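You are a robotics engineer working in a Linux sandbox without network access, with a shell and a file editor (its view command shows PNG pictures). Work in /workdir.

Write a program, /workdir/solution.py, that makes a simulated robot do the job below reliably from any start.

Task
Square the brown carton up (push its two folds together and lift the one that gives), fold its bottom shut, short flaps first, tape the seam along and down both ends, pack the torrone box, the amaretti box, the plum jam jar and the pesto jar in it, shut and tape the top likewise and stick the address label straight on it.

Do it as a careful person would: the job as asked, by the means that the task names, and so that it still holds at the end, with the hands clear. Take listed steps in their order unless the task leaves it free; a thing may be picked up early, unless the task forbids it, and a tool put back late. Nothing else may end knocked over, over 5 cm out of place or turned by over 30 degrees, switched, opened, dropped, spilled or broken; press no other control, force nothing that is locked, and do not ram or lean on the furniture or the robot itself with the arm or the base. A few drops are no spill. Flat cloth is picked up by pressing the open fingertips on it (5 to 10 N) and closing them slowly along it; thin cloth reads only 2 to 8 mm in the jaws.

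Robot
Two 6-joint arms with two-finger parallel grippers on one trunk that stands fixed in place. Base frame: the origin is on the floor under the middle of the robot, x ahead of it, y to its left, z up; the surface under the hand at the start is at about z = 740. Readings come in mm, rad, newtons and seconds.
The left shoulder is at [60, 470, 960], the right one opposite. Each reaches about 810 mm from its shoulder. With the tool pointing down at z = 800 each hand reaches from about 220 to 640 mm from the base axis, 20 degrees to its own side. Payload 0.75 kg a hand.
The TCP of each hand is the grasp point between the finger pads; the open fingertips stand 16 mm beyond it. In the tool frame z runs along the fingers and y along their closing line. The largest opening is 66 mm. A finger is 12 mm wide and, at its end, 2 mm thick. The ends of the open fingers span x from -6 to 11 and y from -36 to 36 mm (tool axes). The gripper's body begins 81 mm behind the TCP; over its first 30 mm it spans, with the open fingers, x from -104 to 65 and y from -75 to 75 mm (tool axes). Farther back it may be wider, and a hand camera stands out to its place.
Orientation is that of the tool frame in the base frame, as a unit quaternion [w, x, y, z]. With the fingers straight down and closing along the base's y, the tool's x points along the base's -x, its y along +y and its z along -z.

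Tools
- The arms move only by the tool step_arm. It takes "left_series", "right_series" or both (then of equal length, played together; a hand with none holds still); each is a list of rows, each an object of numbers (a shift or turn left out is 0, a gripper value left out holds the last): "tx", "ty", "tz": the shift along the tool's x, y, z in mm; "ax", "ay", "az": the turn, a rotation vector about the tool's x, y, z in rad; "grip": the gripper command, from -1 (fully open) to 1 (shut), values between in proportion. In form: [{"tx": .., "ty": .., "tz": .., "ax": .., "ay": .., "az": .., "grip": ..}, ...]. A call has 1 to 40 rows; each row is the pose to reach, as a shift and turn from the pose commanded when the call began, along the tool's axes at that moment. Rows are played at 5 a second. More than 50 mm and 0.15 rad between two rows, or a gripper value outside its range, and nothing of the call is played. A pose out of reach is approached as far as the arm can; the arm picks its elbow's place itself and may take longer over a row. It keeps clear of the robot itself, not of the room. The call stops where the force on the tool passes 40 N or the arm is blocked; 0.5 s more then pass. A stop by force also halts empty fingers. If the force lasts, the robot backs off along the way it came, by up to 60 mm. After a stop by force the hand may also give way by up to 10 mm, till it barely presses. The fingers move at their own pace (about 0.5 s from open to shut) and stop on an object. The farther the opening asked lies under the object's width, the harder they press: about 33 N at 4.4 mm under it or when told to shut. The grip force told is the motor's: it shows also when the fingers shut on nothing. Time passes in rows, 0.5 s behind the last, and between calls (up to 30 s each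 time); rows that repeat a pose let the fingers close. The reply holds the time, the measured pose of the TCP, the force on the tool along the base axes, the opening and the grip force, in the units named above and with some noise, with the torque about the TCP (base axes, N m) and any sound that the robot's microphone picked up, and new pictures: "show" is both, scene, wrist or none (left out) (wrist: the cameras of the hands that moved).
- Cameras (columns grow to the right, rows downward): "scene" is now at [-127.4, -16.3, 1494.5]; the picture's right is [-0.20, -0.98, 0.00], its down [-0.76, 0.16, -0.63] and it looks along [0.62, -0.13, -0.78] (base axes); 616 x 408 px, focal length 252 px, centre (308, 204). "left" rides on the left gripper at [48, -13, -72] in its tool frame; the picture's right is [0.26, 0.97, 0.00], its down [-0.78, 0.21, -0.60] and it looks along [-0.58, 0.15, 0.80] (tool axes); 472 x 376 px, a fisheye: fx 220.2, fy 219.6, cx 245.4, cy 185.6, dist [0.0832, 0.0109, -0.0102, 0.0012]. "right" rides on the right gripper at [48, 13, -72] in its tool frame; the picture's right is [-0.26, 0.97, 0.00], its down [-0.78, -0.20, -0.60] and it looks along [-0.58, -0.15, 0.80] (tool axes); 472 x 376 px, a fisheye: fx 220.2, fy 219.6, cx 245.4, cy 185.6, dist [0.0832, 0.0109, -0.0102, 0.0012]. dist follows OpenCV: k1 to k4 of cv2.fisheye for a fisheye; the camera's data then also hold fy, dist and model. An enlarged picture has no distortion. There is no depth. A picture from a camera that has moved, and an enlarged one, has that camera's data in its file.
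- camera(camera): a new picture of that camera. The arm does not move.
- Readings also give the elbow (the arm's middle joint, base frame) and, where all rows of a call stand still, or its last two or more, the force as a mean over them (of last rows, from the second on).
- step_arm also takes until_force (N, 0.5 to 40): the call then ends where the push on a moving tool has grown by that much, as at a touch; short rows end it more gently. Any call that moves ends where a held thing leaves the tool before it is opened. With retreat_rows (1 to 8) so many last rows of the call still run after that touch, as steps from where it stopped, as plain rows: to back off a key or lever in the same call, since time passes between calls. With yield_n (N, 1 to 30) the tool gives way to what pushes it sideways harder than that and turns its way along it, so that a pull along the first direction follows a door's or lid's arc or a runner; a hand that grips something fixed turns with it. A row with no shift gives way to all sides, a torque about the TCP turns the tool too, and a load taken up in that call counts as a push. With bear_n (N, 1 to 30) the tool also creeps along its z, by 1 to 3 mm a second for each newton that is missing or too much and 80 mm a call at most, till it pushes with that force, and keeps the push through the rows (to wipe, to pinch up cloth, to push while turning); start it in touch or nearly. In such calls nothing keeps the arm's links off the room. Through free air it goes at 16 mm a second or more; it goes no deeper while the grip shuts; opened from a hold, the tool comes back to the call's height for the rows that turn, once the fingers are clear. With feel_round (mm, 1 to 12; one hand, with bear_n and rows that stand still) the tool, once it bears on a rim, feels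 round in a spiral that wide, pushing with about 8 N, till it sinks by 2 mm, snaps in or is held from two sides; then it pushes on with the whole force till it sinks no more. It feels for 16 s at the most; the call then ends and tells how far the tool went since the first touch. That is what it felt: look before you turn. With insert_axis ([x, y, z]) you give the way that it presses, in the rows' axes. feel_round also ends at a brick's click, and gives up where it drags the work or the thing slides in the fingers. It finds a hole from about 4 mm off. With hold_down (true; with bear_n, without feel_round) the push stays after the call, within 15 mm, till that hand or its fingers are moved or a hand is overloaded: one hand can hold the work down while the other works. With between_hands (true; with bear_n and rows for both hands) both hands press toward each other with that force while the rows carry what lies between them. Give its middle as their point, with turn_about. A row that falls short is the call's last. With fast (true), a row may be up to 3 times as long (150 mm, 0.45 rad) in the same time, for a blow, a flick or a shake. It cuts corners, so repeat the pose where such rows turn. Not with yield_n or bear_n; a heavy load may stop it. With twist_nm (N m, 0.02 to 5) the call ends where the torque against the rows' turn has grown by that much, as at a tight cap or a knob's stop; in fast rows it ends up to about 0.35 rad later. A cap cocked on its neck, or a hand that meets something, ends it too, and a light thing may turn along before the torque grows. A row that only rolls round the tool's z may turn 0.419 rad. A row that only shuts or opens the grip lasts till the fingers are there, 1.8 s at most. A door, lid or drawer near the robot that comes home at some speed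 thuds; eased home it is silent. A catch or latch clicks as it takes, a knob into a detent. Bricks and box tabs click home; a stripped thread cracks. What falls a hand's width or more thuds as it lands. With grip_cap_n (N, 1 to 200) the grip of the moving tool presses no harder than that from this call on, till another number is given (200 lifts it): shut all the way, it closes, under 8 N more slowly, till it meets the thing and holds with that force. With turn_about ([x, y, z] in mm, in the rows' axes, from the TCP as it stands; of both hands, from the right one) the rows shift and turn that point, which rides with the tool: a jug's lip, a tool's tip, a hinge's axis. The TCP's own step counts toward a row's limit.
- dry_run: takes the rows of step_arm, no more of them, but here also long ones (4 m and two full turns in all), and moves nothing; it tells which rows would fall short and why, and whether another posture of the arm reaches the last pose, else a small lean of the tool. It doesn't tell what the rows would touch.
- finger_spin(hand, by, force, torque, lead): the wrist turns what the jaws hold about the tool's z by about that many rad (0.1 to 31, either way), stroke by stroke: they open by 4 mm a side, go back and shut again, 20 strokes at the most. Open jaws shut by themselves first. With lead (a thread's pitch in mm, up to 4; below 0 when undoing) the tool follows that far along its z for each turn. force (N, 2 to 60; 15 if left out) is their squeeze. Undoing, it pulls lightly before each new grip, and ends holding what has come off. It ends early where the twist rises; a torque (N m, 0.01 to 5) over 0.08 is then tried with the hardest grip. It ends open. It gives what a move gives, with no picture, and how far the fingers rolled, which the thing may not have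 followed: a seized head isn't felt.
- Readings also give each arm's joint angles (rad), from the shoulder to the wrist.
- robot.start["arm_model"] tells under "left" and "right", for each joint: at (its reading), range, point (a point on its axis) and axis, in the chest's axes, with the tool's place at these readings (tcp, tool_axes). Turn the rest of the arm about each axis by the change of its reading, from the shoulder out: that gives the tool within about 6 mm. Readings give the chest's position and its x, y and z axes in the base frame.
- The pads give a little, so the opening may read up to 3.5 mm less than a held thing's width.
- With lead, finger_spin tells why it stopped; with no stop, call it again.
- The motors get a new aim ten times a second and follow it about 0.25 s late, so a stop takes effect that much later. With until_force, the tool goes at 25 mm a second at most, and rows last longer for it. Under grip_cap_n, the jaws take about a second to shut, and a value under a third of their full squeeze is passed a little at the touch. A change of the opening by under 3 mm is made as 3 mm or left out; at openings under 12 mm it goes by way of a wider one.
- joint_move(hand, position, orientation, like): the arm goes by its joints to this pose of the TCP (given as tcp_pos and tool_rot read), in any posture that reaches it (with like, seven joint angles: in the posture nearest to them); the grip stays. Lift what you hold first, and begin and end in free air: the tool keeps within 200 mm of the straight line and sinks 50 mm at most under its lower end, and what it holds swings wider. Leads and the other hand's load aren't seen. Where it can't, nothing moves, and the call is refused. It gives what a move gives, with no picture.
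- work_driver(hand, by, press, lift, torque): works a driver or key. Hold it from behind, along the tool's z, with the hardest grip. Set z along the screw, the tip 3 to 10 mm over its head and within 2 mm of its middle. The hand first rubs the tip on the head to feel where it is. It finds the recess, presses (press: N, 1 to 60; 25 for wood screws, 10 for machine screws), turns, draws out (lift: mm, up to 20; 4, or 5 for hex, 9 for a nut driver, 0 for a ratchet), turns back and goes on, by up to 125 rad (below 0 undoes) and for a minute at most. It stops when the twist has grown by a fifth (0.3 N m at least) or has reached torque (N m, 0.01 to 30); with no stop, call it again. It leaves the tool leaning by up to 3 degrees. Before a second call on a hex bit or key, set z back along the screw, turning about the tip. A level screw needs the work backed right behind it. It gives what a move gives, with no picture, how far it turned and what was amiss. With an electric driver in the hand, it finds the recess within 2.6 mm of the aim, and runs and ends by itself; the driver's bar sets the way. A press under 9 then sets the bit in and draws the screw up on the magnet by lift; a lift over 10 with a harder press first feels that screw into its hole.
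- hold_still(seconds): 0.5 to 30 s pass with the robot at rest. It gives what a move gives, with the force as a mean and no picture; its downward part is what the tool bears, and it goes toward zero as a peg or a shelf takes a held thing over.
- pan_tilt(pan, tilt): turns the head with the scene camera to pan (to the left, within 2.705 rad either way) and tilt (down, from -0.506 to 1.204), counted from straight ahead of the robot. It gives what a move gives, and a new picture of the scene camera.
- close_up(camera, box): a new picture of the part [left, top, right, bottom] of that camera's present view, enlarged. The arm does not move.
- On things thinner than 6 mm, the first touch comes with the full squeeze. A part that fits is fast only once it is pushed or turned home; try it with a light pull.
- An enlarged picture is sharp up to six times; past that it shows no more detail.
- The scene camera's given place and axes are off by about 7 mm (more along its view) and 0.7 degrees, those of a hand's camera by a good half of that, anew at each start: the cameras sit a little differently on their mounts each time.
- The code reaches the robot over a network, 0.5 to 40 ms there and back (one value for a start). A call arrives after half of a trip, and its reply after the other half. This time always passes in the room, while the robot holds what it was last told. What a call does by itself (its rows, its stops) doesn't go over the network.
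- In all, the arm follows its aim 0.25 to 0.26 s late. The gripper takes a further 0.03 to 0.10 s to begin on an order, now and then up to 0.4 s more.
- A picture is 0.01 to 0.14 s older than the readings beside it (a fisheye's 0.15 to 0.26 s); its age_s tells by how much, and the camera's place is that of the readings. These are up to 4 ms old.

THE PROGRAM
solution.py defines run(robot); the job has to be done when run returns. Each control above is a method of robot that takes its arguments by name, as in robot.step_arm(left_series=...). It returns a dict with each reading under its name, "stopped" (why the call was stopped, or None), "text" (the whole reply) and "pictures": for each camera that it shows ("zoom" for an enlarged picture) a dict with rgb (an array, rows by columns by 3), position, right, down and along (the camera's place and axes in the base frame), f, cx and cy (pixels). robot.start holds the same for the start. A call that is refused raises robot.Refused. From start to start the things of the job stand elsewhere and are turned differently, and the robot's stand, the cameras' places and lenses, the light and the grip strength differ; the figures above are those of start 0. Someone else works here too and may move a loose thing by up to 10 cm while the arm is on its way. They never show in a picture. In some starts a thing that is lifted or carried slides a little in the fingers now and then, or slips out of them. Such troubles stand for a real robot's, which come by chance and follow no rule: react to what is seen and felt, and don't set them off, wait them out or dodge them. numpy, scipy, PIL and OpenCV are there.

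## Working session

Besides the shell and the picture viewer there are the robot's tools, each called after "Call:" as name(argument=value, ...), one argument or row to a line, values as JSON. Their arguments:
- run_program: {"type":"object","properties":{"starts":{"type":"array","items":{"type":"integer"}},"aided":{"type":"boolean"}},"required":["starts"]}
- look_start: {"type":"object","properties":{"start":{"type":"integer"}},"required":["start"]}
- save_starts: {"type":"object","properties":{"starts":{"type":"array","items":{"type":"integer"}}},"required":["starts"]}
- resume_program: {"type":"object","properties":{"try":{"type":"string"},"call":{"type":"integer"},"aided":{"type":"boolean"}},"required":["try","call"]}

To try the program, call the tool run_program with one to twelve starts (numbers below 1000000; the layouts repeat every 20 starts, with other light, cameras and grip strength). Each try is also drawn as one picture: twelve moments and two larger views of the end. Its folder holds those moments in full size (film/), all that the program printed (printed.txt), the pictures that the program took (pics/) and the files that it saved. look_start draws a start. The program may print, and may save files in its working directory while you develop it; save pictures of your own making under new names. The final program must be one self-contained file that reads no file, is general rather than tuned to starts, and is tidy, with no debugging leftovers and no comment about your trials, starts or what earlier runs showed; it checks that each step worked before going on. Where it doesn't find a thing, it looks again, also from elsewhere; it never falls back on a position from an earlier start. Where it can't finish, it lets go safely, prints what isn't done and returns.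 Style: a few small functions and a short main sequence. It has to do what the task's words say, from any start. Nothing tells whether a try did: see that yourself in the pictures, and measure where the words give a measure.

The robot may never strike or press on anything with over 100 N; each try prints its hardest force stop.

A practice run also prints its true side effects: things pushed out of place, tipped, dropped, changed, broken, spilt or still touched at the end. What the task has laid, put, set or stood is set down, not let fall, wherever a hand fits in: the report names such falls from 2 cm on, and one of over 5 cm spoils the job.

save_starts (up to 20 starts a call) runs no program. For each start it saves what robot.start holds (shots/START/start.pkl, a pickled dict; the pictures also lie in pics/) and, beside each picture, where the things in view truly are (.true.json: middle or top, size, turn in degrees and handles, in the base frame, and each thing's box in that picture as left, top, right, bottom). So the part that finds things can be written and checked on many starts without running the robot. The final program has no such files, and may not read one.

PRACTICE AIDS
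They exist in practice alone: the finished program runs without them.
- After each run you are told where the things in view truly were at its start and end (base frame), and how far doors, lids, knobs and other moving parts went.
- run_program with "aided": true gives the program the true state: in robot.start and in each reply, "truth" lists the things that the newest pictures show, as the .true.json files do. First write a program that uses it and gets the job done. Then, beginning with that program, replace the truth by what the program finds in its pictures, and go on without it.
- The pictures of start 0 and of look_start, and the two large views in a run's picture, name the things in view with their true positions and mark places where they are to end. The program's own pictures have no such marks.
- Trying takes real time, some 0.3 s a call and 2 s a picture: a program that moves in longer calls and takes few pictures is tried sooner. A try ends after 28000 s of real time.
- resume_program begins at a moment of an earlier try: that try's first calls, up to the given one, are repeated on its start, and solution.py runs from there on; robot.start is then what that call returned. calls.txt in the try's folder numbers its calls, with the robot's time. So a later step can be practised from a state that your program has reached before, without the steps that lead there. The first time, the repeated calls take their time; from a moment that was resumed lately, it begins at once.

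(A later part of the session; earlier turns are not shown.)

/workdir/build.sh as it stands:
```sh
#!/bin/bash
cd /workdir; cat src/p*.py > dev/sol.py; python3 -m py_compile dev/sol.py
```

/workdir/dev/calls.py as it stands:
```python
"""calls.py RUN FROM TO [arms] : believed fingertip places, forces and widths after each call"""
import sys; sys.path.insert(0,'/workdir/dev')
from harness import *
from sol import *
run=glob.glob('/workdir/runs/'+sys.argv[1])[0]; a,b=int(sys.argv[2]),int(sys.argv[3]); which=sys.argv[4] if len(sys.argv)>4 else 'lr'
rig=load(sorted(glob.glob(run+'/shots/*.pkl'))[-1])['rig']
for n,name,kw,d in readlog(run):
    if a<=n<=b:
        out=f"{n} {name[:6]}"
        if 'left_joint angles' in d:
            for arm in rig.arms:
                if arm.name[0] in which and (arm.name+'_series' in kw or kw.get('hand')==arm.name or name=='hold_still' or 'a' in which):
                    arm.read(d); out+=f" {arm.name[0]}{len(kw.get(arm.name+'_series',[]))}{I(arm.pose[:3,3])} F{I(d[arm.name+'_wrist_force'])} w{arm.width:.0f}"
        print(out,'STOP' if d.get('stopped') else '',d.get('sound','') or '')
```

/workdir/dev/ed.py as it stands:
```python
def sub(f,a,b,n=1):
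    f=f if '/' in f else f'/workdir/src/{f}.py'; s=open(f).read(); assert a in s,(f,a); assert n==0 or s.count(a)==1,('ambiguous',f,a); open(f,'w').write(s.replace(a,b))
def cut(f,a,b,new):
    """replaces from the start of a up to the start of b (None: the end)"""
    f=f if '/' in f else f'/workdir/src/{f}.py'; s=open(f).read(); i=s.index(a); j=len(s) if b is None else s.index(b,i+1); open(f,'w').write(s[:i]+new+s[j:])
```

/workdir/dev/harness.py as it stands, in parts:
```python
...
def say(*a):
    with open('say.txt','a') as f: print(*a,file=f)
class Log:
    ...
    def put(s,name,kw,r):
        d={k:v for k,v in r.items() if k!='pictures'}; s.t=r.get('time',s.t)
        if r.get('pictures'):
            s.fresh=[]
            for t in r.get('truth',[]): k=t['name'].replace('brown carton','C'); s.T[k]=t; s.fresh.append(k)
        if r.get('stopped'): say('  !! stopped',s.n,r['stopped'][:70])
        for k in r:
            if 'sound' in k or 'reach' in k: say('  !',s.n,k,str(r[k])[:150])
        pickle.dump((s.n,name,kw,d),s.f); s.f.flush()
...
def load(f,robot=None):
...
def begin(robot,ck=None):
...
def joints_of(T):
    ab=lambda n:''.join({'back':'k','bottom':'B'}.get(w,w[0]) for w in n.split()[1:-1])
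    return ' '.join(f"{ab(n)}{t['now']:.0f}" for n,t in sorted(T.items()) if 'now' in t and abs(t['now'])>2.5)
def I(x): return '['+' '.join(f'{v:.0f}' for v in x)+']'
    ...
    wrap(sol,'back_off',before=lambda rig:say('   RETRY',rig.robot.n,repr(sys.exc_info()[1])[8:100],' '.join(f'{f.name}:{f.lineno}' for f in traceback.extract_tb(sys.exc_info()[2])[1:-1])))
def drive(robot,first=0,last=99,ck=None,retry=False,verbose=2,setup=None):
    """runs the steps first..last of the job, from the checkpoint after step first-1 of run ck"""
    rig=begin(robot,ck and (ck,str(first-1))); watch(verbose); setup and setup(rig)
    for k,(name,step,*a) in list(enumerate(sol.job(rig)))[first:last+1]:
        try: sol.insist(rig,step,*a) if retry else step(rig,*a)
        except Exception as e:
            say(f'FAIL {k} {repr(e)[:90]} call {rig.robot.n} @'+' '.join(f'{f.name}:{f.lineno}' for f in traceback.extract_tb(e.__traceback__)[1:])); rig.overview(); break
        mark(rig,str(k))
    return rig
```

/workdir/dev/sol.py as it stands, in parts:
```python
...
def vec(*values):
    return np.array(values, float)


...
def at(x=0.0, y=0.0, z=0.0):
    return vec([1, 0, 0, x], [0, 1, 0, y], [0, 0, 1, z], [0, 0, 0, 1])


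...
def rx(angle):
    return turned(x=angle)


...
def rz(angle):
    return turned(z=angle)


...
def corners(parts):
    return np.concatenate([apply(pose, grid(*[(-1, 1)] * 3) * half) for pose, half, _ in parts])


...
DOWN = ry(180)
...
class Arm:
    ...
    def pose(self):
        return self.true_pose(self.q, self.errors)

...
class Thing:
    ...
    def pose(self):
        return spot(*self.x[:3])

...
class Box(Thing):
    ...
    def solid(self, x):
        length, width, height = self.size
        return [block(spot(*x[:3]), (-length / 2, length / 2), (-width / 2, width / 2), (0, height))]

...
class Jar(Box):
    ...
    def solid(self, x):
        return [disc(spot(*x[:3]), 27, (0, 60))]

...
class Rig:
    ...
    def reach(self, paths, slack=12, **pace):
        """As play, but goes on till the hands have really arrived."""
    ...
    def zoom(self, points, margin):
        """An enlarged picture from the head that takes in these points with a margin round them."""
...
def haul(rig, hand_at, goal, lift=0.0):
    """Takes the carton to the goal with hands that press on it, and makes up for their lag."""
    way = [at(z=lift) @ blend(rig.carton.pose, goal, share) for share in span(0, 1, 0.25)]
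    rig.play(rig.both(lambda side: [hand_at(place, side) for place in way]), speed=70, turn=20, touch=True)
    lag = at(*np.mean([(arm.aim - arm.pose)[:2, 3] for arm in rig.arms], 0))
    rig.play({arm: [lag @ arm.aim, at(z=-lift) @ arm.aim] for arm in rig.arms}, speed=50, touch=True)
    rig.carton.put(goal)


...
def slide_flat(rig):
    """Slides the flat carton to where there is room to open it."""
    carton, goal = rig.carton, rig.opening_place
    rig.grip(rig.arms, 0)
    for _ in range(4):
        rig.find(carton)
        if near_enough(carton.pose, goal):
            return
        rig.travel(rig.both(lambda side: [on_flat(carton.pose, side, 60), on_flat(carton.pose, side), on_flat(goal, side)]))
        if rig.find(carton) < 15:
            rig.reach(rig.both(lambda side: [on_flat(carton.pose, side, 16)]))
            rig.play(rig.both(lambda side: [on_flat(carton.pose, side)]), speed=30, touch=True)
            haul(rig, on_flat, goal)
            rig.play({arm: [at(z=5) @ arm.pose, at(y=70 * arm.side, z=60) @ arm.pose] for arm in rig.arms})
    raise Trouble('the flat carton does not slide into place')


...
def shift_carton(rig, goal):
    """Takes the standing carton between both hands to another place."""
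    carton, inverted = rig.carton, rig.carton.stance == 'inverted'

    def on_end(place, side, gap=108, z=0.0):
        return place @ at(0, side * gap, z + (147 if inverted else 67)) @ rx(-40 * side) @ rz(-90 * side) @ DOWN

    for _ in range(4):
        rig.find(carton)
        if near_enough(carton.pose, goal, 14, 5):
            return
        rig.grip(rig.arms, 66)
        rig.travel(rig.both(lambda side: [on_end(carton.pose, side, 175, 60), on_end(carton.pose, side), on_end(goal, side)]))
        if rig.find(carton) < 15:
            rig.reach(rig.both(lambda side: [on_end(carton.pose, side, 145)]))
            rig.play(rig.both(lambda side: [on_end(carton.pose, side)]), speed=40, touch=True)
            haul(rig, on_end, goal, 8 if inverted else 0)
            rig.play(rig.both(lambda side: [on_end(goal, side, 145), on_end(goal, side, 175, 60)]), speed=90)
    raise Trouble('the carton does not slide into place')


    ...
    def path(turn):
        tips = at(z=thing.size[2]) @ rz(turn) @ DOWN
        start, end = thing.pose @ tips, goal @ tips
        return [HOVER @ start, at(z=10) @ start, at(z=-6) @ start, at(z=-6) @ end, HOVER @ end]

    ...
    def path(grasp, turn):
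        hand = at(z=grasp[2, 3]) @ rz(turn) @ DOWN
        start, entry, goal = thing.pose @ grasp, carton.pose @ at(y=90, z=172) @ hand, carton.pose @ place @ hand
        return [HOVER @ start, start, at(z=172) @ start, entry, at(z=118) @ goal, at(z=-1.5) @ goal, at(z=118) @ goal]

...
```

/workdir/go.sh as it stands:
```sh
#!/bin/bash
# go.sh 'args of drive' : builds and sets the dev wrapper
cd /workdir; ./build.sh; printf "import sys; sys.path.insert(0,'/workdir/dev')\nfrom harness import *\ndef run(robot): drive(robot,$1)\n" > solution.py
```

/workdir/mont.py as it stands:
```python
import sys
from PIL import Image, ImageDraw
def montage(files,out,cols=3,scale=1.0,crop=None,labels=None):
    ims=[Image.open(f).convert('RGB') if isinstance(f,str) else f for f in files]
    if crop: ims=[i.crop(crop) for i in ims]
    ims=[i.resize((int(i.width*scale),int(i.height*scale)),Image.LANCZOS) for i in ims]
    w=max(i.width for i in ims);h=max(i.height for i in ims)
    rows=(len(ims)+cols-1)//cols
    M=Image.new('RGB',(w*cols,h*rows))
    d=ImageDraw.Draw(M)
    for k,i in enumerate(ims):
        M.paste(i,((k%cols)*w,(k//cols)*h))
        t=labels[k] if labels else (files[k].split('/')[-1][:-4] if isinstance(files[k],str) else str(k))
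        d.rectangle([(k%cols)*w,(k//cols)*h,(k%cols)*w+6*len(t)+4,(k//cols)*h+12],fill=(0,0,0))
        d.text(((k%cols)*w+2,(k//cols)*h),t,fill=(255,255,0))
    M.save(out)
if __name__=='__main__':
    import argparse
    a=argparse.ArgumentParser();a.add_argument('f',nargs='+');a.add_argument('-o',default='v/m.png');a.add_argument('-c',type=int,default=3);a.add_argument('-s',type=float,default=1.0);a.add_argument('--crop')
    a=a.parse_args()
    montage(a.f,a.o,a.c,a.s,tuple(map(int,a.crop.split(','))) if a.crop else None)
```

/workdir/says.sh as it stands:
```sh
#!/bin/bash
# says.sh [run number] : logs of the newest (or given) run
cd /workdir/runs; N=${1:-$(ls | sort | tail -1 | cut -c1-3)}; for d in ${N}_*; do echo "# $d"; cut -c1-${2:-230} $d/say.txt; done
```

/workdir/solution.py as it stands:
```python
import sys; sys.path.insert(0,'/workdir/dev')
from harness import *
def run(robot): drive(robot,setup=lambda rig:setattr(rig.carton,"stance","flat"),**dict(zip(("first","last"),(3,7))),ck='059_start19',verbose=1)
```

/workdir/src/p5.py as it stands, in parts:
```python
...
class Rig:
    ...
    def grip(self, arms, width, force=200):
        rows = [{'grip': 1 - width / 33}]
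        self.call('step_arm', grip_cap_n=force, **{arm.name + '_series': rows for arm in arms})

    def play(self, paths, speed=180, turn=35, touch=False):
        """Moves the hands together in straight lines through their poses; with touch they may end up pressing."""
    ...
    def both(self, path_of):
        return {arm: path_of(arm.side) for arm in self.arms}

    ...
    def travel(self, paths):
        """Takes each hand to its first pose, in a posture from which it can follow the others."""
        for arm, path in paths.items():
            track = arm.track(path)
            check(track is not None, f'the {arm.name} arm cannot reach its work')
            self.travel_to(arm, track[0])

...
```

```bash
cd /workdir; ./says.sh; python3 dev/calls.py 060_start19 297 325
```

```text
# 060_start19
   302 head carton 0.91 [335 -187 -0 36 -0 -0 -0 -0] err[5 4 1] k143 l37
   309 head carton 0.95 [336 -187 -1 36 -0 -0 -0 -0] err[6 4 0] k143 l37
   321 head carton 0.76 [334 -187 1 92 -0 -0 -0 -0] err[3 5 1] k88 l92 r92
== 3 call 322 t 344 real 295
   329 head carton 0.77 [333 -187 1 92 -0 -0 -0 -0] err[2 5 1] k88 l92 r92
   336 head carton 0.89 [336 9 2 89 -1 -1 0 0] err[3 2 -0] k91 l89 r89
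== 4 call 337 t 370 real 322
   345 head carton 0.90 [336 9 2 89 -1 -1 -0 1] err[2 2 -0] k91 l89 r89
   352 head carton 0.90 [337 11 2 89 -0 100 1 98] err[4 3 1] k91 lB94 l89 rB97 r89
== 5 call 353 t 407 real 357
   357 head carton 0.85 [337 12 2 89 -2 101 1 98] err[4 3 1] k91 lB94 l89 rB97 r89
   364 head carton 0.89 [337 15 -4 88 54 100 53 98] err[3 2 1] kB53 k92 fB53 lB93 l88 rB97 r88
== 6 call 365 t 437 real 391
   366 head carton 0.89 [337 15 -4 88 55 100 53 98] err[3 2 1] kB53 k92 fB53 lB93 l88 rB97 r88
   370 head carton 0.89 [337 15 -4 88 55 100 53 98] err[3 2 1] kB53 k92 fB53 lB93 l88 rB97 r88
   378 head carton 0.68 [376 -179 28 87 52 101 52 94] err[4 1 0] kB53 k92 fB53 lB93 l88 rB97
   382 head carton 0.70 [377 -179 28 87 51 101 50 94] err[4 1 0] kB53 k92 fB53 lB93 l88 rB97
   390 head carton 0.66 [377 -179 29 87 50 102 50 93] err[5 1 -0] kB53 k92 fB53 lB93 l88 rB97
   394 head carton 0.70 [377 -179 29 87 50 103 50 94] err[5 1 -0] kB53 k92 fB53 lB93 l88 rB97
   402 head carton 0.67 [375 -180 29 87 51 104 50 93] err[4 2 0] kB53 k92 fB53 lB93 l88 rB97
   406 head carton 0.71 [375 -180 29 87 51 105 50 94] err[4 2 0] kB53 k92 fB53 lB93 l88 rB97
FAIL 7 Trouble('the carton does not slide into place') call 413 @tape_seam:1575 shift_carton:1229
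297 step_a l2[345 -62 743] F[6 -5 -2] w56 r2[325 -442 828] F[-2 -4 -4] w56  
298 step_a r18[330 -313 902] F[-2 -4 3] w56  
299 hold_s l0[342 -62 743] F[3 -2 -3] w56 r0[330 -312 903] F[-3 -3 3] w56  
300 step_a r13[321 -478 840] F[-4 4 1] w56  
301 step_a l4[337 5 826] F[4 -6 -2] w56 r4[322 -519 891] F[-0 1 -4] w56  
302 close_  
303 step_a l1[336 6 826] F[4 -5 -3] w56  
304 step_a r1[322 -520 892] F[1 1 -4] w36  
305 joint_ l0[331 -3 816] F[1 -1 3] w56  
306 joint_ r0[503 -640 939] F[0 -1 2] w36  
307 joint_ r0[387 -699 859] F[0 1 2] w36  
308 joint_ r0[333 -461 892] F[-0 -1 1] w36  
309 close_  
310 step_a l3[336 -55 750] F[-4 6 3] w56 r3[333 -421 855] F[1 0 4] w36  
311 step_a l1[334 -59 751] F[0 1 3] w56 r1[332 -420 852] F[-3 1 1] w36  
312 step_a l1[332 -56 746] F[0 3 2] w56 r1[332 -422 853] F[1 0 -4] w36  
313 step_a l5[337 -67 743] F[-3 11 10] w56 r5[335 -400 828] F[0 -2 4] w36  
314 step_a r18[341 -270 893] F[-4 -6 13] w35  
315 hold_s l0[341 -67 744] F[-2 8 7] w56 r0[342 -270 892] F[-4 -6 12] w35  
316 step_a l8[331 117 905] F[5 -4 -3] w56  
317 step_a r17[347 -179 854] F[-8 -12 22] w35  
318 hold_s l0[331 118 905] F[2 -3 -2] w56 r0[347 -177 854] F[-6 -11 21] w35  
319 step_a r16[336 -281 937] F[-1 1 -2] w35  
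320 step_a r5[336 -452 935] F[-4 3 0] w35  
321 close_  
322 hold_s l0[331 118 905] F[2 -2 -2] w56 r0[336 -452 936] F[-5 3 0] w35  
323 step_a l1[331 118 905] F[1 -1 -1] w66 r1[336 -452 936] F[-3 2 -0] w66  
324 joint_ l0[470 106 876] F[-4 4 1] w66  
325 joint_ l0[334 -10 920] F[-4 4 4] w66  
```

```bash
cd /workdir; python3 dev/calls.py 060_start19 370 394; python3 mont.py $(ls runs/060_start19/pics/*zoom.png | sed -n '3p;5p;7p;9p;12p') runs/060_start19/film/10_*.png -c 3 -s 0.7 -o v/a.png
```

```text
370 close_  
371 step_a l2[349 159 884] F[3 0 2] w66 r2[325 -131 884] F[0 -1 3] w66  
372 step_a l1[349 161 886] F[-0 0 -4] w66 r1[327 -129 886] F[4 2 -2] w66  
373 step_a l1[347 159 888] F[-1 1 -3] w66 r1[326 -129 888] F[2 2 -3] w66  
374 step_a l5[355 138 882] F[-4 16 0] w66 r5[334 -107 878] F[-7 -18 -0] w66  
375 step_a l20[280 -96 887] F[-7 20 -0] w66 r20[393 -313 893] F[-2 -10 -0] w66  
376 step_a l3[279 -96 878] F[-7 17 1] w66 r3[393 -311 885] F[6 -9 2] w66  
377 step_a l7[255 -41 946] F[1 -6 -2] w66 r7[412 -353 950] F[-1 0 -4] w66  
378 close_  
379 step_a l1[255 -40 946] F[1 -5 -2] w66 r1[412 -353 950] F[-1 1 -3] w66  
380 joint_ l0[296 -24 947] F[2 -6 -2] w66  
381 joint_ r0[459 -334 947] F[-8 -1 -1] w66  
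382 close_  
383 step_a l2[310 -52 887] F[-3 6 0] w66 r2[446 -308 887] F[2 0 2] w66  
384 step_a l1[311 -52 886] F[4 -7 -2] w66 r1[445 -307 886] F[7 1 -2] w66  
385 step_a l1[310 -51 886] F[4 -4 -3] w66 r1[445 -307 887] F[8 1 -2] w66  
386 step_a l5[321 -77 876] F[-9 20 -0] w66 r5[436 -293 886] F[13 -9 -2] w66  
387 step_a l5[277 -98 885] F[-8 19 2] w66 r5[393 -313 892] F[12 -9 -2] w66  
388 step_a l3[280 -97 878] F[-6 19 1] w66 r3[392 -313 885] F[5 -9 2] w66  
389 step_a l7[255 -43 947] F[3 -7 -2] w66 r7[412 -354 946] F[-1 0 -4] w66  
390 close_  
391 step_a l1[254 -43 948] F[3 -6 -1] w66 r1[412 -354 947] F[-0 1 -4] w66  
392 joint_ l0[295 -26 948] F[3 -8 -1] w66  
393 joint_ r0[462 -332 947] F[-9 -0 -0] w66  
394 close_  
```

View /workdir/v/a.png

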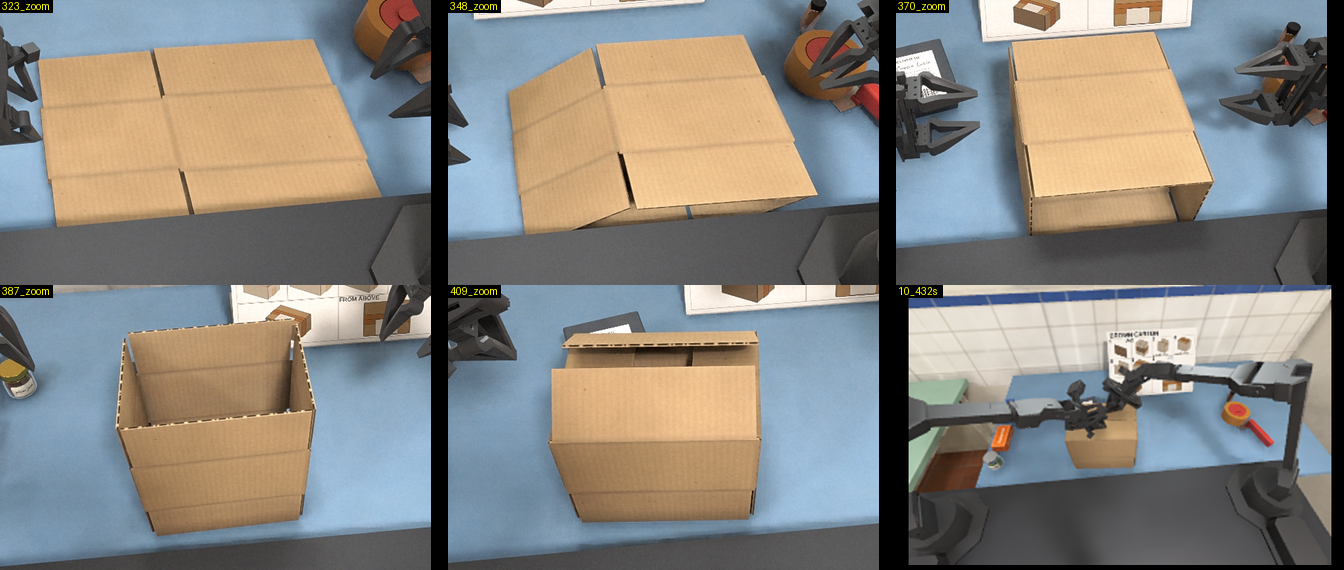

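```bash
cd /workdir; python3 mont.py $(ls runs/060_start19/pics/*.png | tail -4) -c 2 -s 0.95 -o v/a.png; python3 - <<'E'
import sys; sys.path.insert(0,'/workdir/dev')
from harness import *
r=load('/workdir/runs/060_start19/ck_6.pkl')['rig']; print(r.edges,r.taping_place[:3,3],r.packing_place[:3,3])
E
```

```text
(195, np.float64(-888.0), np.float64(504.0)) [ 335. -198.  740.] [325.   9. 740.]
```

View /workdir/v/a.png

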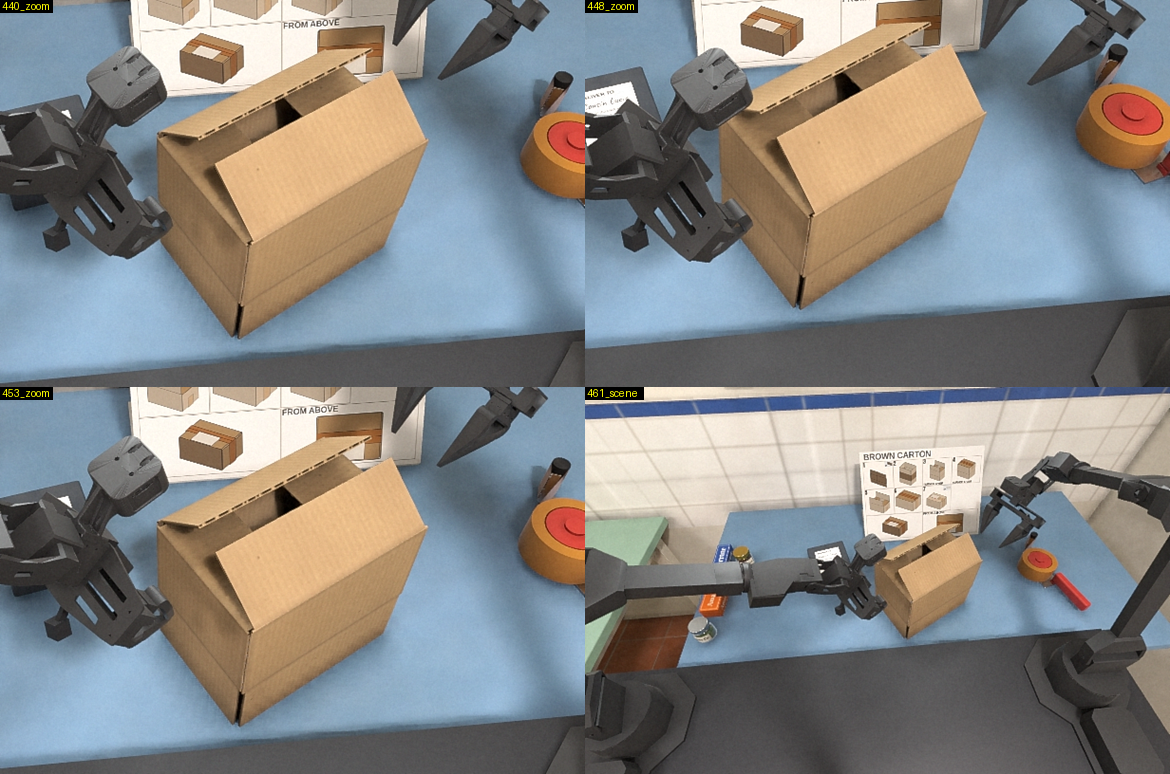

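```bash
cd /workdir; python3 - <<'E'
import sys; sys.path.insert(0,'/workdir/dev')
from ed import *
sub('p7','8 if inverted else 0','30 if inverted else 0')
sub('p7',"    rig.play({arm: [lag @ arm.aim, at(z=-lift) @ arm.aim] for arm in rig.arms}, speed=50, touch=True)","    rig.play({arm: [lag @ arm.aim, at(z=-lift) @ lag @ arm.aim] for arm in rig.arms}, speed=50, touch=True)")
E
./go.sh "7,9,ck='060_start19',verbose=1"
```

```text
(no output)
```

Call:
resume_program(
  try="060_start19",
  call=365,
  aided=true,
)

```text
start 19: the program ran to its end; ended at 493 s after 49 calls; force stops 0; side effects: none; picture: runs/061_start19/film.png
truly, at the start (base frame, mm): brown carton middle [386.0, -151.0, 742.0], turned -124.0 degrees; torrone box middle [296.0, 94.0, 755.0], turned -91.0 degrees; brown carton inside top [345.0, -124.0, 823.0], turned -124.0 degrees; amaretti box middle [393.0, 90.0, 758.0], turned -89.0 degrees; plum jam jar middle [262.0, 219.0, 770.0], turned -55.0 degrees; pesto jar middle [380.0, 220.0, 770.0], turned -88.0 degrees; address label middle [490.0, 82.0, 815.0], turned -77.0 degrees; brown carton left wall middle [405.0, -122.0, 748.0], turned to 2.0 degrees (shut 90.0, open 0.0); brown carton left top flap middle [482.0, -174.0, 748.0], turned to 0.0 degrees (shut 90.0, open 0.0); brown carton front top flap middle [466.0, -205.0, 742.0], turned to 0.0 degrees (shut 90.0, open 0.0); brown carton back wall middle [297.0, -284.0, 751.0], turned to 178.0 degrees (shut 90.0, open 0.0); brown carton left bottom flap middle [329.0, -71.0, 748.0], turned to 0.0 degrees (shut 90.0, open 0.0); brown carton front bottom flap middle [306.0, -98.0, 742.0], turned to 0.0 degrees (shut 90.0, open 0.0); brown carton back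 top flap middle [377.0, -338.0, 751.0], turned to 0.0 degrees (shut 90.0, open 0.0); brown carton back bottom flap middle [217.0, -231.0, 751.0], turned to 0.0 degrees (shut 90.0, open 0.0); label feeder middle [515.0, 88.0, 777.0], turned -77.0 degrees
truly, at the end (base frame, mm): brown carton middle [277.0, -224.0, 876.0], turned -62.0 degrees; torrone box middle [588.0, 455.0, 755.0], turned 3.0 degrees; brown carton inside top [349.0, -185.0, 926.0], turned -62.0 degrees; amaretti box middle [428.0, 439.0, 758.0], turned 0.0 degrees; plum jam jar middle [583.0, 378.0, 770.0], turned -55.0 degrees; pesto jar middle [314.0, 442.0, 770.0], turned -88.0 degrees; address label middle [490.0, 82.0, 815.0], turned -77.0 degrees; brown carton left wall middle [295.0, -85.0, 876.0], turned to 87.6 degrees (shut 90.0, open 0.0); brown carton left bottom flap middle [313.0, -122.0, 926.0], turned to 93.4 degrees (shut 90.0, open 0.0); brown carton right wall middle [406.0, -291.0, 876.0], turned to 87.6 degrees (shut 90.0, open 0.0); brown carton right bottom flap middle [388.0, -255.0, 924.0], turned to 96.6 degrees (shut 90.0, open 0.0); brown carton front bottom flap middle [306.0, -209.0, 957.0], turned to 53.1 degrees (shut 90.0, open 0.0); brown carton left top flap middle [295.0, -85.0, 784.0], turned to -0.0 degrees (shut 90.0, open 0.0); brown carton right top flap middle [406.0, -291.0, 784.0], turned to 0.0 degrees (shut 90.0, open 0.0); brown carton back bottom flap middle [395.0, -168.0, 957.0], turned to 53.1 degrees (shut 90.0, open 0.0); brown carton back wall middle [424.0, -152.0, 876.0], turned to 92.4 degrees (shut 90.0, open 0.0)
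truly, parts that move: brown carton left wall turns from 90 (shut) to 0 (open) degrees: 2 at the start, 2 to 135 on the way, 87.6 at the end; brown carton left top flap turns from 90 (shut) to 0 (open) degrees: 0 at the start, 0 to 0 on the way, -0 at the end; brown carton front top flap turns from 90 (shut) to 0 (open) degrees: 0 at the start, 0 to 1.6 on the way, 1 at the end; brown carton back wall turns from 90 (shut) to 0 (open) degrees: 178 at the start, 45 to 178 on the way, 92.4 at the end; brown carton left bottom flap turns from 90 (shut) to 0 (open) degrees: 0 at the start, 0 to 153.6 on the way, 93.4 at the end; brown carton front bottom flap turns from 90 (shut) to 0 (open) degrees: 0 at the start, 0 to 90.4 on the way, 53.1 at the end; brown carton back top flap turns from 90 (shut) to 0 (open) degrees: 0 at the start, 0 to 1.4 on the way, 1.4 at the end; brown carton back bottom flap turns from 90 (shut) to 0 (open) degrees: 0 at the start, 0 to 90.5 on the way, 53.1 at the end
```

```bash
cd /workdir; ./says.sh; python3 dev/calls.py 061_start19 370 402 | grep -v -e close -e joint
```

```text
# 061_start19
   366 head carton 0.89 [337 15 -4 88 55 100 53 98] err[3 2 1] kB53 k92 fB53 lB93 l88 rB97 r88
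   370 head carton 0.89 [337 15 -4 88 55 100 53 98] err[3 2 1] kB53 k92 fB53 lB93 l88 rB97 r88
   378 head carton 0.78 [360 -181 29 87 52 101 50 94] err[5 2 1] kB53 k92 fB53 lB93 l88 rB97 r88
   382 head carton 0.78 [360 -181 29 87 51 100 50 94] err[5 2 1] kB53 k92 fB53 lB93 l88 rB97 r88
   390 head carton 0.78 [358 -183 29 87 51 100 50 94] err[5 1 -0] kB53 k92 fB53 lB93 l88 rB97 r88
   394 head carton 0.80 [358 -183 29 87 51 99 50 94] err[5 1 -0] kB53 k92 fB53 lB93 l88 rB97 r88
   402 head carton 0.80 [356 -183 29 87 51 99 50 93] err[5 1 -0] kB53 k92 fB53 lB93 l88 rB97 r88
   406 head carton 0.81 [356 -183 29 87 51 98 50 93] err[5 1 -0] kB53 k92 fB53 lB93 l88 rB97 r88
FAIL 7 Trouble('the carton does not slide into place') call 413 @tape_seam:1575 shift_carton:1229
371 step_a l2[348 158 885] F[1 -0 3] w66 r2[326 -131 886] F[1 0 3] w66  
372 step_a l1[348 159 886] F[0 1 -4] w66 r1[325 -128 885] F[-0 -1 2] w66  
373 step_a l1[349 159 889] F[5 -4 -2] w66 r1[324 -129 886] F[4 3 -3] w66  
374 step_a l5[356 139 882] F[-4 17 -1] w66 r5[335 -106 880] F[-7 -18 -0] w66  
375 step_a l22[279 -97 908] F[-8 20 -0] w66 r22[393 -314 915] F[-1 -10 -0] w66  
376 step_a l5[278 -90 881] F[-4 8 4] w66 r5[393 -307 884] F[7 -10 2] w66  
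377 step_a l7[258 -40 949] F[3 -7 -1] w66 r7[413 -354 950] F[1 1 -3] w66  
379 step_a l1[258 -40 948] F[2 -6 -2] w66 r1[413 -354 951] F[0 1 -3] w66  
383 step_a l2[292 -55 888] F[-2 7 1] w66 r2[432 -308 886] F[-0 0 1] w66  
384 step_a l1[293 -55 889] F[3 -4 -1] w66 r1[428 -307 886] F[5 1 -3] w66  
385 step_a l1[291 -54 886] F[3 -7 -2] w66 r1[428 -307 887] F[4 1 -2] w66  
386 step_a l5[299 -78 873] F[-9 19 1] w66 r5[422 -291 888] F[12 -8 -2] w66  
387 step_a l7[276 -95 905] F[-6 18 -0] w66 r7[393 -311 917] F[10 -8 -1] w66  
388 step_a l5[274 -93 877] F[-4 7 3] w66 r5[394 -308 887] F[6 -10 3] w66  
389 step_a l7[254 -41 945] F[2 -7 -1] w66 r7[413 -354 947] F[-1 1 -4] w66  
391 step_a l1[254 -40 945] F[2 -8 -1] w66 r1[413 -354 948] F[-0 1 -4] w66  
395 step_a l2[285 -56 888] F[-3 6 2] w66 r2[432 -311 889] F[1 1 3] w66  
396 step_a l1[289 -58 886] F[-2 7 1] w66 r1[427 -310 883] F[6 0 -2] w66  
397 step_a l1[288 -56 885] F[1 -4 -3] w66 r1[428 -310 887] F[4 -0 -2] w66  
398 step_a l5[302 -83 879] F[-10 18 1] w66 r5[419 -299 884] F[12 -11 -2] w66  
399 step_a l7[282 -97 909] F[-8 22 -1] w66 r7[392 -316 914] F[14 -11 -1] w66  
400 step_a l5[278 -90 878] F[-4 8 3] w66 r5[390 -308 882] F[6 -12 3] w66  
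401 step_a l7[261 -41 950] F[3 -7 -0] w66 r7[410 -351 947] F[-0 1 -4] w66  
```

```bash
cd /workdir; python3 - <<'E'
import sys; sys.path.insert(0,'/workdir/dev')
from ed import *
sub('p7','147 if inverted else 67','172 if inverted else 67')
sub('p7','30 if inverted else 0','20 if inverted else 0')
sub('p7','''        rig.grip(rig.arms, 66)
        rig.travel(rig.both(lambda side: [on_end''','''        rig.grip(rig.arms, 0)
        rig.travel(rig.both(lambda side: [on_end''')
sub('p7','gap=108, z=0.0','gap=111, z=0.0')
E
./go.sh "7,9,ck='060_start19',verbose=1"
```

```text
(no output)
```

Call:
resume_program(
  try="060_start19",
  call=365,
  aided=true,
)

```text
start 19: the program ran to its end; ended at 491 s after 49 calls; force stops 0; side effects: none; picture: runs/062_start19/film.png
truly, at the start (base frame, mm): brown carton middle [386.0, -151.0, 742.0], turned -124.0 degrees; torrone box middle [296.0, 94.0, 755.0], turned -91.0 degrees; brown carton inside top [345.0, -124.0, 823.0], turned -124.0 degrees; amaretti box middle [393.0, 90.0, 758.0], turned -89.0 degrees; plum jam jar middle [262.0, 219.0, 770.0], turned -55.0 degrees; pesto jar middle [380.0, 220.0, 770.0], turned -88.0 degrees; address label middle [490.0, 82.0, 815.0], turned -77.0 degrees; brown carton left wall middle [405.0, -122.0, 748.0], turned to 2.0 degrees (shut 90.0, open 0.0); brown carton left top flap middle [482.0, -174.0, 748.0], turned to 0.0 degrees (shut 90.0, open 0.0); brown carton front top flap middle [466.0, -205.0, 742.0], turned to 0.0 degrees (shut 90.0, open 0.0); brown carton back wall middle [297.0, -284.0, 751.0], turned to 178.0 degrees (shut 90.0, open 0.0); brown carton left bottom flap middle [329.0, -71.0, 748.0], turned to 0.0 degrees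 (shut 90.0, open 0.0); brown carton front bottom flap middle [306.0, -98.0, 742.0], turned to 0.0 degrees (shut 90.0, open 0.0); brown carton back top flap middle [377.0, -338.0, 751.0], turned to 0.0 degrees (shut 90.0, open 0.0); brown carton back bottom flap middle [217.0, -231.0, 751.0], turned to 0.0 degrees (shut 90.0, open 0.0); label feeder middle [515.0, 88.0, 777.0], turned -77.0 degrees
truly, at the end (base frame, mm): brown carton middle [263.0, -267.0, 876.0], turned -55.0 degrees; torrone box middle [588.0, 455.0, 755.0], turned 3.0 degrees; brown carton inside top [330.0, -220.0, 926.0], turned -55.0 degrees; amaretti box middle [428.0, 439.0, 758.0], turned 0.0 degrees; plum jam jar middle [583.0, 378.0, 770.0], turned -55.0 degrees; pesto jar middle [314.0, 442.0, 770.0], turned -88.0 degrees; address label middle [490.0, 82.0, 815.0], turned -77.0 degrees; brown carton right bottom flap middle [377.0, -284.0, 924.0], turned to 95.5 degrees (shut 90.0, open 0.0); brown carton right wall middle [399.0, -318.0, 876.0], turned to 87.6 degrees (shut 90.0, open 0.0); brown carton left bottom flap middle [287.0, -161.0, 926.0], turned to 92.9 degrees (shut 90.0, open 0.0); brown carton left wall middle [265.0, -127.0, 876.0], turned to 87.6 degrees (shut 90.0, open 0.0); brown carton front bottom flap middle [289.0, -249.0, 958.0], turned to 50.3 degrees (shut 90.0, open 0.0); brown carton back bottom flap middle [374.0, -197.0, 957.0], turned to 52.4 degrees (shut 90.0, open 0.0); brown carton right top flap middle [399.0, -318.0, 784.0], turned to 0.0 degrees (shut 90.0, open 0.0); brown carton back wall middle [400.0, -178.0, 876.0], turned to 92.4 degrees (shut 90.0, open 0.0); brown carton left top flap middle [265.0, -127.0, 784.0], turned to 0.0 degrees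 (shut 90.0, open 0.0)
truly, parts that move: brown carton left wall turns from 90 (shut) to 0 (open) degrees: 2 at the start, 2 to 88 on the way, 87.6 at the end; brown carton left top flap turns from 90 (shut) to 0 (open) degrees: 0 at the start, 0 to 0 on the way, 0 at the end; brown carton front top flap turns from 90 (shut) to 0 (open) degrees: 0 at the start, 0 to 1 on the way, 1 at the end; brown carton back wall turns from 90 (shut) to 0 (open) degrees: 178 at the start, 92 to 178 on the way, 92.4 at the end; brown carton left bottom flap turns from 90 (shut) to 0 (open) degrees: 0 at the start, 0 to 94.4 on the way, 92.9 at the end; brown carton front bottom flap turns from 90 (shut) to 0 (open) degrees: 0 at the start, 0 to 53.3 on the way, 50.3 at the end; brown carton back top flap turns from 90 (shut) to 0 (open) degrees: 0 at the start, 0 to 0 on the way, 0 at the end; brown carton back bottom flap turns from 90 (shut) to 0 (open) degrees: 0 at the start, 0 to 53.3 on the way, 52.4 at the end
```

```bash
cd /workdir; ./says.sh; python3 dev/calls.py 062_start19 370 390 | grep -v -e close -e joint
```

```text
# 062_start19
   366 head carton 0.89 [337 15 -4 88 55 99 53 98] err[3 2 1] kB53 k92 fB53 lB93 l88 rB97 r88
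   370 head carton 0.89 [337 15 -4 88 55 100 53 98] err[3 2 1] kB53 k92 fB53 lB93 l88 rB97 r88
   378 head carton 0.95 [307 -189 19 88 48 100 51 94] err[4 1 0] kB52 k92 fB50 lB94 l88 rB96 r88
   382 head carton 0.96 [308 -189 19 88 47 100 52 93] err[4 1 0] kB52 k92 fB50 lB94 l88 rB96 r88
   390 head carton 0.85 [329 -225 29 87 48 100 50 93] err[4 2 1] kB52 k92 fB50 lB93 l88 rB96 r88
   394 head carton 0.81 [330 -225 29 87 48 100 50 94] err[4 1 1] kB52 k92 fB50 lB93 l88 rB96 r88
   402 head carton 0.79 [343 -213 31 87 49 100 49 93] err[4 2 1] kB52 k92 fB50 lB93 l88 rB96 r88
   406 head carton 0.77 [343 -213 31 87 49 100 49 93] err[4 2 1] kB52 k92 fB50 lB93 l88 rB96 r88
FAIL 7 Trouble('the carton does not slide into place') call 413 @tape_seam:1575 shift_carton:1229
371 step_a l2[347 159 909] F[1 0 4] w0 r2[326 -130 912] F[1 -1 2] w0  
372 step_a l1[348 158 912] F[-1 0 -5] w0  
373 step_a l1[348 159 912] F[5 -4 -1] w0  
374 step_a l5[356 139 908] F[-5 14 1] w0 r5[334 -106 904] F[-6 -18 -0] w0  
375 step_a l21[287 -99 933] F[-2 8 1] w0 r21[384 -294 932] F[-6 0 -1] w0  
376 step_a l4[293 -102 933] F[-0 7 14] w0 r4[389 -294 929] F[1 -3 24] w0  
377 step_a l6[255 -41 973] F[3 -8 0] w0 r6[414 -351 972] F[-0 0 -3] w0  
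379 step_a l1[255 -40 973] F[2 -7 0] w0 r1[414 -351 973] F[-0 1 -4] w0  
383 step_a l2[260 -54 913] F[-2 6 -0] w0 r2[352 -325 909] F[2 -0 2] w0  
384 step_a l1[260 -55 913] F[1 -5 1] w0 r1[352 -325 909] F[-5 -0 -0] w0  
385 step_a l1[260 -53 911] F[3 -6 -3] w0 r1[358 -326 912] F[-2 0 -3] w0  
386 step_a l5[270 -76 902] F[-5 18 -0] w0 r5[353 -307 911] F[9 -8 -2] w0  
387 step_a l6[285 -97 933] F[-3 9 0] w0 r6[388 -298 933] F[-7 -1 1] w0  
388 step_a l4[288 -99 932] F[-4 15 19] w0 r4[393 -298 932] F[0 -6 27] w0  
389 step_a l6[257 -40 971] F[3 -7 -0] w0 r6[414 -354 975] F[0 1 -4] w0  
```

```bash
cd /workdir; cat >> dev/harness.py <<'E'
def peek(rig,tag='',zoom=None):
    """a picture, and what the truth says of the carton and where the hands are"""
    c=rig.carton; L=rig.robot
    rig.zoom(sol.corners(c.solid(c.x)) if zoom is None else sol.vec(zoom),60 if zoom is None else 70); T={k:L.T[k] for k in L.fresh}; d=L.last
    say(' *',L.n,tag,'C',I(T['C']['centre']+[T['C']['yaw']+90]) if 'C' in T else '',joints_of(T),*[f"{a.name[0]}{I(a.pose[:3,3])}F{I(d[a.name+'_wrist_force'])}" for a in rig.arms])
E
sed -i "s/        if r.get('pictures'):/        if 'left_wrist_force' in r: s.last=d\n        if r.get('pictures'):/" dev/harness.py
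sed -i "s/^def drive(robot,first=0,last=99,ck=None,retry=False,verbose=2,setup=None):/def drive(robot,first=0,last=99,ck=None,retry=False,verbose=2,setup=None):/" dev/harness.py
cat > solution.py <<'E'
import sys; sys.path.insert(0,'/workdir/dev')
from harness import *
from sol import *
def run(robot):
    rig=begin(robot,('060_start19','6')); carton=rig.carton
    def on_end(side,gap,z,dx=0): return carton.pose @ at(dx, side * gap, z) @ rx(-40 * side) @ rz(-90 * side) @ DOWN
    rig.grip(rig.arms,0)
    rig.travel(rig.both(lambda s:[on_end(s,175,200),on_end(s,111,140)]))
    rig.reach(rig.both(lambda s:[on_end(s,145,140)]))
    rig.play(rig.both(lambda s:[on_end(s,111,140)]),speed=40,touch=True); peek(rig,'clasp')
    rig.play(rig.both(lambda s:[on_end(s,111,160)]),speed=40,touch=True); peek(rig,'up20')
    rig.play(rig.both(lambda s:[on_end(s,111,180)]),speed=40,touch=True); peek(rig,'up40')
    rig.play(rig.both(lambda s:[on_end(s,111,180,30)]),speed=40,touch=True); peek(rig,'x30')
E
```

```text
(no output)
```

Call:
resume_program(
  try="060_start19",
  call=365,
  aided=true,
)

```text
start 19: the program ran to its end; ended at 451 s after 15 calls; force stops 0; side effects: gift carton right is still touched; gift carton left is still touched; picture: runs/063_start19/film.png
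truly, at the start (base frame, mm): brown carton middle [386.0, -151.0, 742.0], turned -124.0 degrees; torrone box middle [296.0, 94.0, 755.0], turned -91.0 degrees; brown carton inside top [345.0, -124.0, 823.0], turned -124.0 degrees; amaretti box middle [393.0, 90.0, 758.0], turned -89.0 degrees; plum jam jar middle [262.0, 219.0, 770.0], turned -55.0 degrees; pesto jar middle [380.0, 220.0, 770.0], turned -88.0 degrees; address label middle [490.0, 82.0, 815.0], turned -77.0 degrees; brown carton left wall middle [405.0, -122.0, 748.0], turned to 2.0 degrees (shut 90.0, open 0.0); brown carton left top flap middle [482.0, -174.0, 748.0], turned to 0.0 degrees (shut 90.0, open 0.0); brown carton front top flap middle [466.0, -205.0, 742.0], turned to 0.0 degrees (shut 90.0, open 0.0); brown carton back wall middle [297.0, -284.0, 751.0], turned to 178.0 degrees (shut 90.0, open 0.0); brown carton left bottom flap middle [329.0, -71.0, 748.0], turned to 0.0 degrees (shut 90.0, open 0.0); brown carton front bottom flap middle [306.0, -98.0, 742.0], turned to 0.0 degrees (shut 90.0, open 0.0); brown carton back top flap middle [377.0, -338.0, 751.0], turned to 0.0 degrees (shut 90.0, open 0.0); brown carton back bottom flap middle [217.0, -231.0, 751.0], turned to 0.0 degrees (shut 90.0, open 0.0); label feeder middle [515.0, 88.0, 777.0], turned -77.0 degrees
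truly, at the end (base frame, mm): brown carton middle [253.0, 21.0, 876.0], turned -93.0 degrees; torrone box middle [588.0, 455.0, 755.0], turned 3.0 degrees; amaretti box middle [428.0, 439.0, 758.0], turned 0.0 degrees; plum jam jar middle [583.0, 378.0, 770.0], turned -55.0 degrees; pesto jar middle [314.0, 442.0, 770.0], turned -88.0 degrees; address label middle [490.0, 82.0, 815.0], turned -77.0 degrees; brown carton right wall middle [329.0, -103.0, 876.0], turned to 87.6 degrees (shut 90.0, open 0.0); brown carton right bottom flap middle [333.0, -63.0, 924.0], turned to 96.7 degrees (shut 90.0, open 0.0); brown carton left bottom flap middle [336.0, 90.0, 926.0], turned to 93.4 degrees (shut 90.0, open 0.0); brown carton left wall middle [340.0, 131.0, 876.0], turned to 87.6 degrees (shut 90.0, open 0.0); brown carton back bottom flap middle [384.0, 8.0, 956.0], turned to 53.3 degrees (shut 90.0, open 0.0); brown carton right top flap middle [329.0, -103.0, 784.0], turned to 0.0 degrees (shut 90.0, open 0.0); brown carton back wall middle [416.0, 7.0, 876.0], turned to 92.4 degrees (shut 90.0, open 0.0); brown carton left top flap middle [340.0, 131.0, 784.0], turned to 0.0 degrees (shut 90.0, open 0.0); brown carton front bottom flap middle [286.0, 19.0, 956.0], turned to 53.2 degrees (shut 90.0, open 0.0); brown carton back top flap middle [416.0, 7.0, 780.0], turned to 0.6 degrees (shut 90.0, open 0.0)
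truly, parts that move: brown carton left wall turns from 90 (shut) to 0 (open) degrees: 2 at the start, 2 to 87.6 on the way, 87.6 at the end; brown carton left top flap turns from 90 (shut) to 0 (open) degrees: 0 at the start, 0 to 0 on the way, 0 at the end; brown carton front top flap turns from 90 (shut) to 0 (open) degrees: 0 at the start, 0 to 1 on the way, 1 at the end; brown carton back wall turns from 90 (shut) to 0 (open) degrees: 178 at the start, 92.4 to 178 on the way, 92.4 at the end; brown carton left bottom flap turns from 90 (shut) to 0 (open) degrees: 0 at the start, 0 to 93.4 on the way, 93.4 at the end; brown carton front bottom flap turns from 90 (shut) to 0 (open) degrees: 0 at the start, 0 to 53.3 on the way, 53.2 at the end; brown carton back top flap turns from 90 (shut) to 0 (open) degrees: 0 at the start, 0 to 0.6 on the way, 0.6 at the end; brown carton back bottom flap turns from 90 (shut) to 0 (open) degrees: 0 at the start, 0 to 53.3 on the way, 53.3 at the end
```

```bash
cd /workdir; ./says.sh; python3 mont.py $(ls runs/063_start19/pics/*zoom.png | tail -4) -c 4 -s 0.6 -o v/a.png
```

```text
# 063_start19
 * 374 clasp C [253 19 876 -3] kB53 k92 fB53 lB93 l88 rB97 r88 l[352 137 875]F[-4 12 0] r[334 -108 874]F[-4 -13 0]
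 * 376 up20 C [253 19 876 -3] kB53 k92 fB53 lB93 l88 rB97 r88 l[352 137 896]F[-1 9 -5] r[331 -108 893]F[-1 -11 -5]
 * 378 up40 C [253 19 876 -3] kB53 k92 fB53 lB93 l88 rB97 r88 l[353 137 917]F[-0 9 -2] r[333 -107 915]F[-1 -10 -4]
 * 380 x30 C [253 21 876 -3] kB53 k92 fB53 lB93 l88 rB97 r88 l[385 137 917]F[-5 11 0] r[362 -108 913]F[-7 -12 -0]
```

View /workdir/v/a.png

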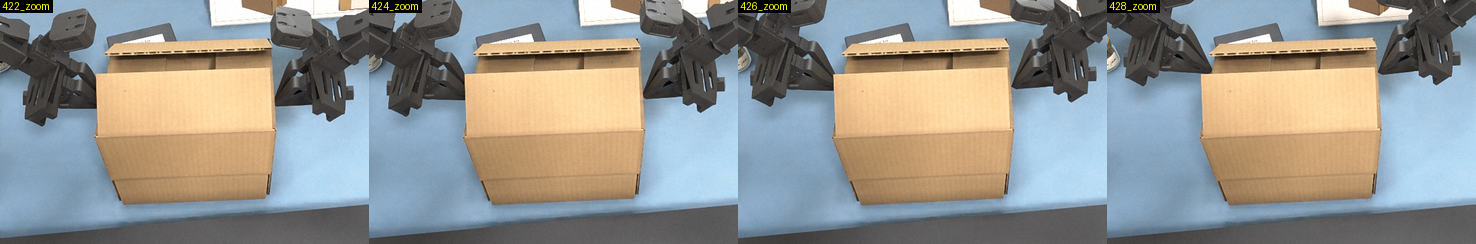

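```bash
cd /workdir; python3 dev/calls.py 060_start19 329 336; python3 dev/calls.py 059_start19 252 279 | grep step;  cat > solution.py <<'E'
import sys; sys.path.insert(0,'/workdir/dev')
from harness import *
from sol import *
def run(robot):
    rig=begin(robot,('060_start19','6')); carton=rig.carton
    def on_end(side,gap,z,dx=0,lean=40): return carton.pose @ at(dx, side * gap, z) @ rx(-lean * side) @ rz(-90 * side) @ DOWN
    for lean,gap in((40,96),(65,102)):
        rig.grip(rig.arms,0)
        rig.travel(rig.both(lambda s:[on_end(s,175,200,0,lean),on_end(s,111,140,0,lean)]))
        rig.reach(rig.both(lambda s:[on_end(s,145,140,0,lean)]))
        for tag,z,dx in(('clasp',140,0),('up20',160,0),('x30',160,30),('back',140,0)):
            rig.play(rig.both(lambda s:[on_end(s,gap,z,dx,lean)]),speed=40,touch=True); peek(rig,tag)
        rig.play(rig.both(lambda s:[on_end(s,150,140,0,lean)]))
E
```

```text
329 close_  
330 step_a l4[331 -40 849] F[-2 4 4] w66 r4[332 -329 851] F[-2 0 3] w66  
331 step_a l1[331 -41 848] F[-2 0 -4] w66 r1[335 -330 849] F[-3 0 4] w66  
332 step_a l1[331 -41 850] F[3 -4 -6] w66  
333 step_a l5[347 -67 849] F[-6 19 8] w65 r5[344 -306 848] F[3 -16 -4] w66  
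334 step_a l34[360 127 878] F[-5 12 7] w66 r34[365 -112 875] F[-4 -14 9] w66  
335 step_a l8[353 183 944] F[3 -3 -4] w66 r8[352 -164 944] F[5 1 -5] w66  
336 close_  
252 step_a l1[312 445 859] F[1 -0 -2] w0 r1[401 -462 1032] F[-1 -1 -1] w0  
260 step_a l2[433 -77 763] F[-0 1 2] w0 r2[252 -352 765] F[2 0 3] w0  
261 step_a l1[434 -74 758] F[-6 8 3] w0  
262 step_a l1[437 -78 765] F[-1 1 -0] w0  
263 step_a l4[443 -80 757] F[-4 6 12] w0 r4[247 -350 751] F[-6 -3 23] w0  
264 step_a l12[347 -108 758] F[4 -1 1] w0 r12[324 -428 751] F[-10 5 19] w0  
265 step_a l2[341 -112 759] F[4 -8 1] w0 r2[325 -430 751] F[-9 0 16] w0  
266 step_a l4[343 -44 817] F[4 -7 -3] w0 r4[325 -499 810] F[-0 1 -3] w0  
271 step_a l2[348 -95 762] F[-0 -2 3] w0 r2[322 -423 763] F[1 -1 2] w0  
272 step_a l1[350 -95 761] F[-4 6 3] w0 r1[319 -422 763] F[-4 2 2] w0  
273 step_a l1[351 -95 762] F[5 -9 -4] w0 r1[324 -423 764] F[-2 1 -3] w0  
274 step_a l3[354 -97 757] F[-6 11 11] w0 r3[325 -424 753] F[-5 -2 17] w0  
275 step_a l5[344 -107 757] F[-2 6 7] w0 r5[332 -432 753] F[-3 4 10] w0  
276 step_a l2[337 -111 756] F[-6 9 9] w0 r2[331 -437 753] F[-5 1 11] w0  
277 step_a l4[340 -41 817] F[3 -7 -3] w0 r4[333 -508 815] F[0 1 -4] w0  
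```

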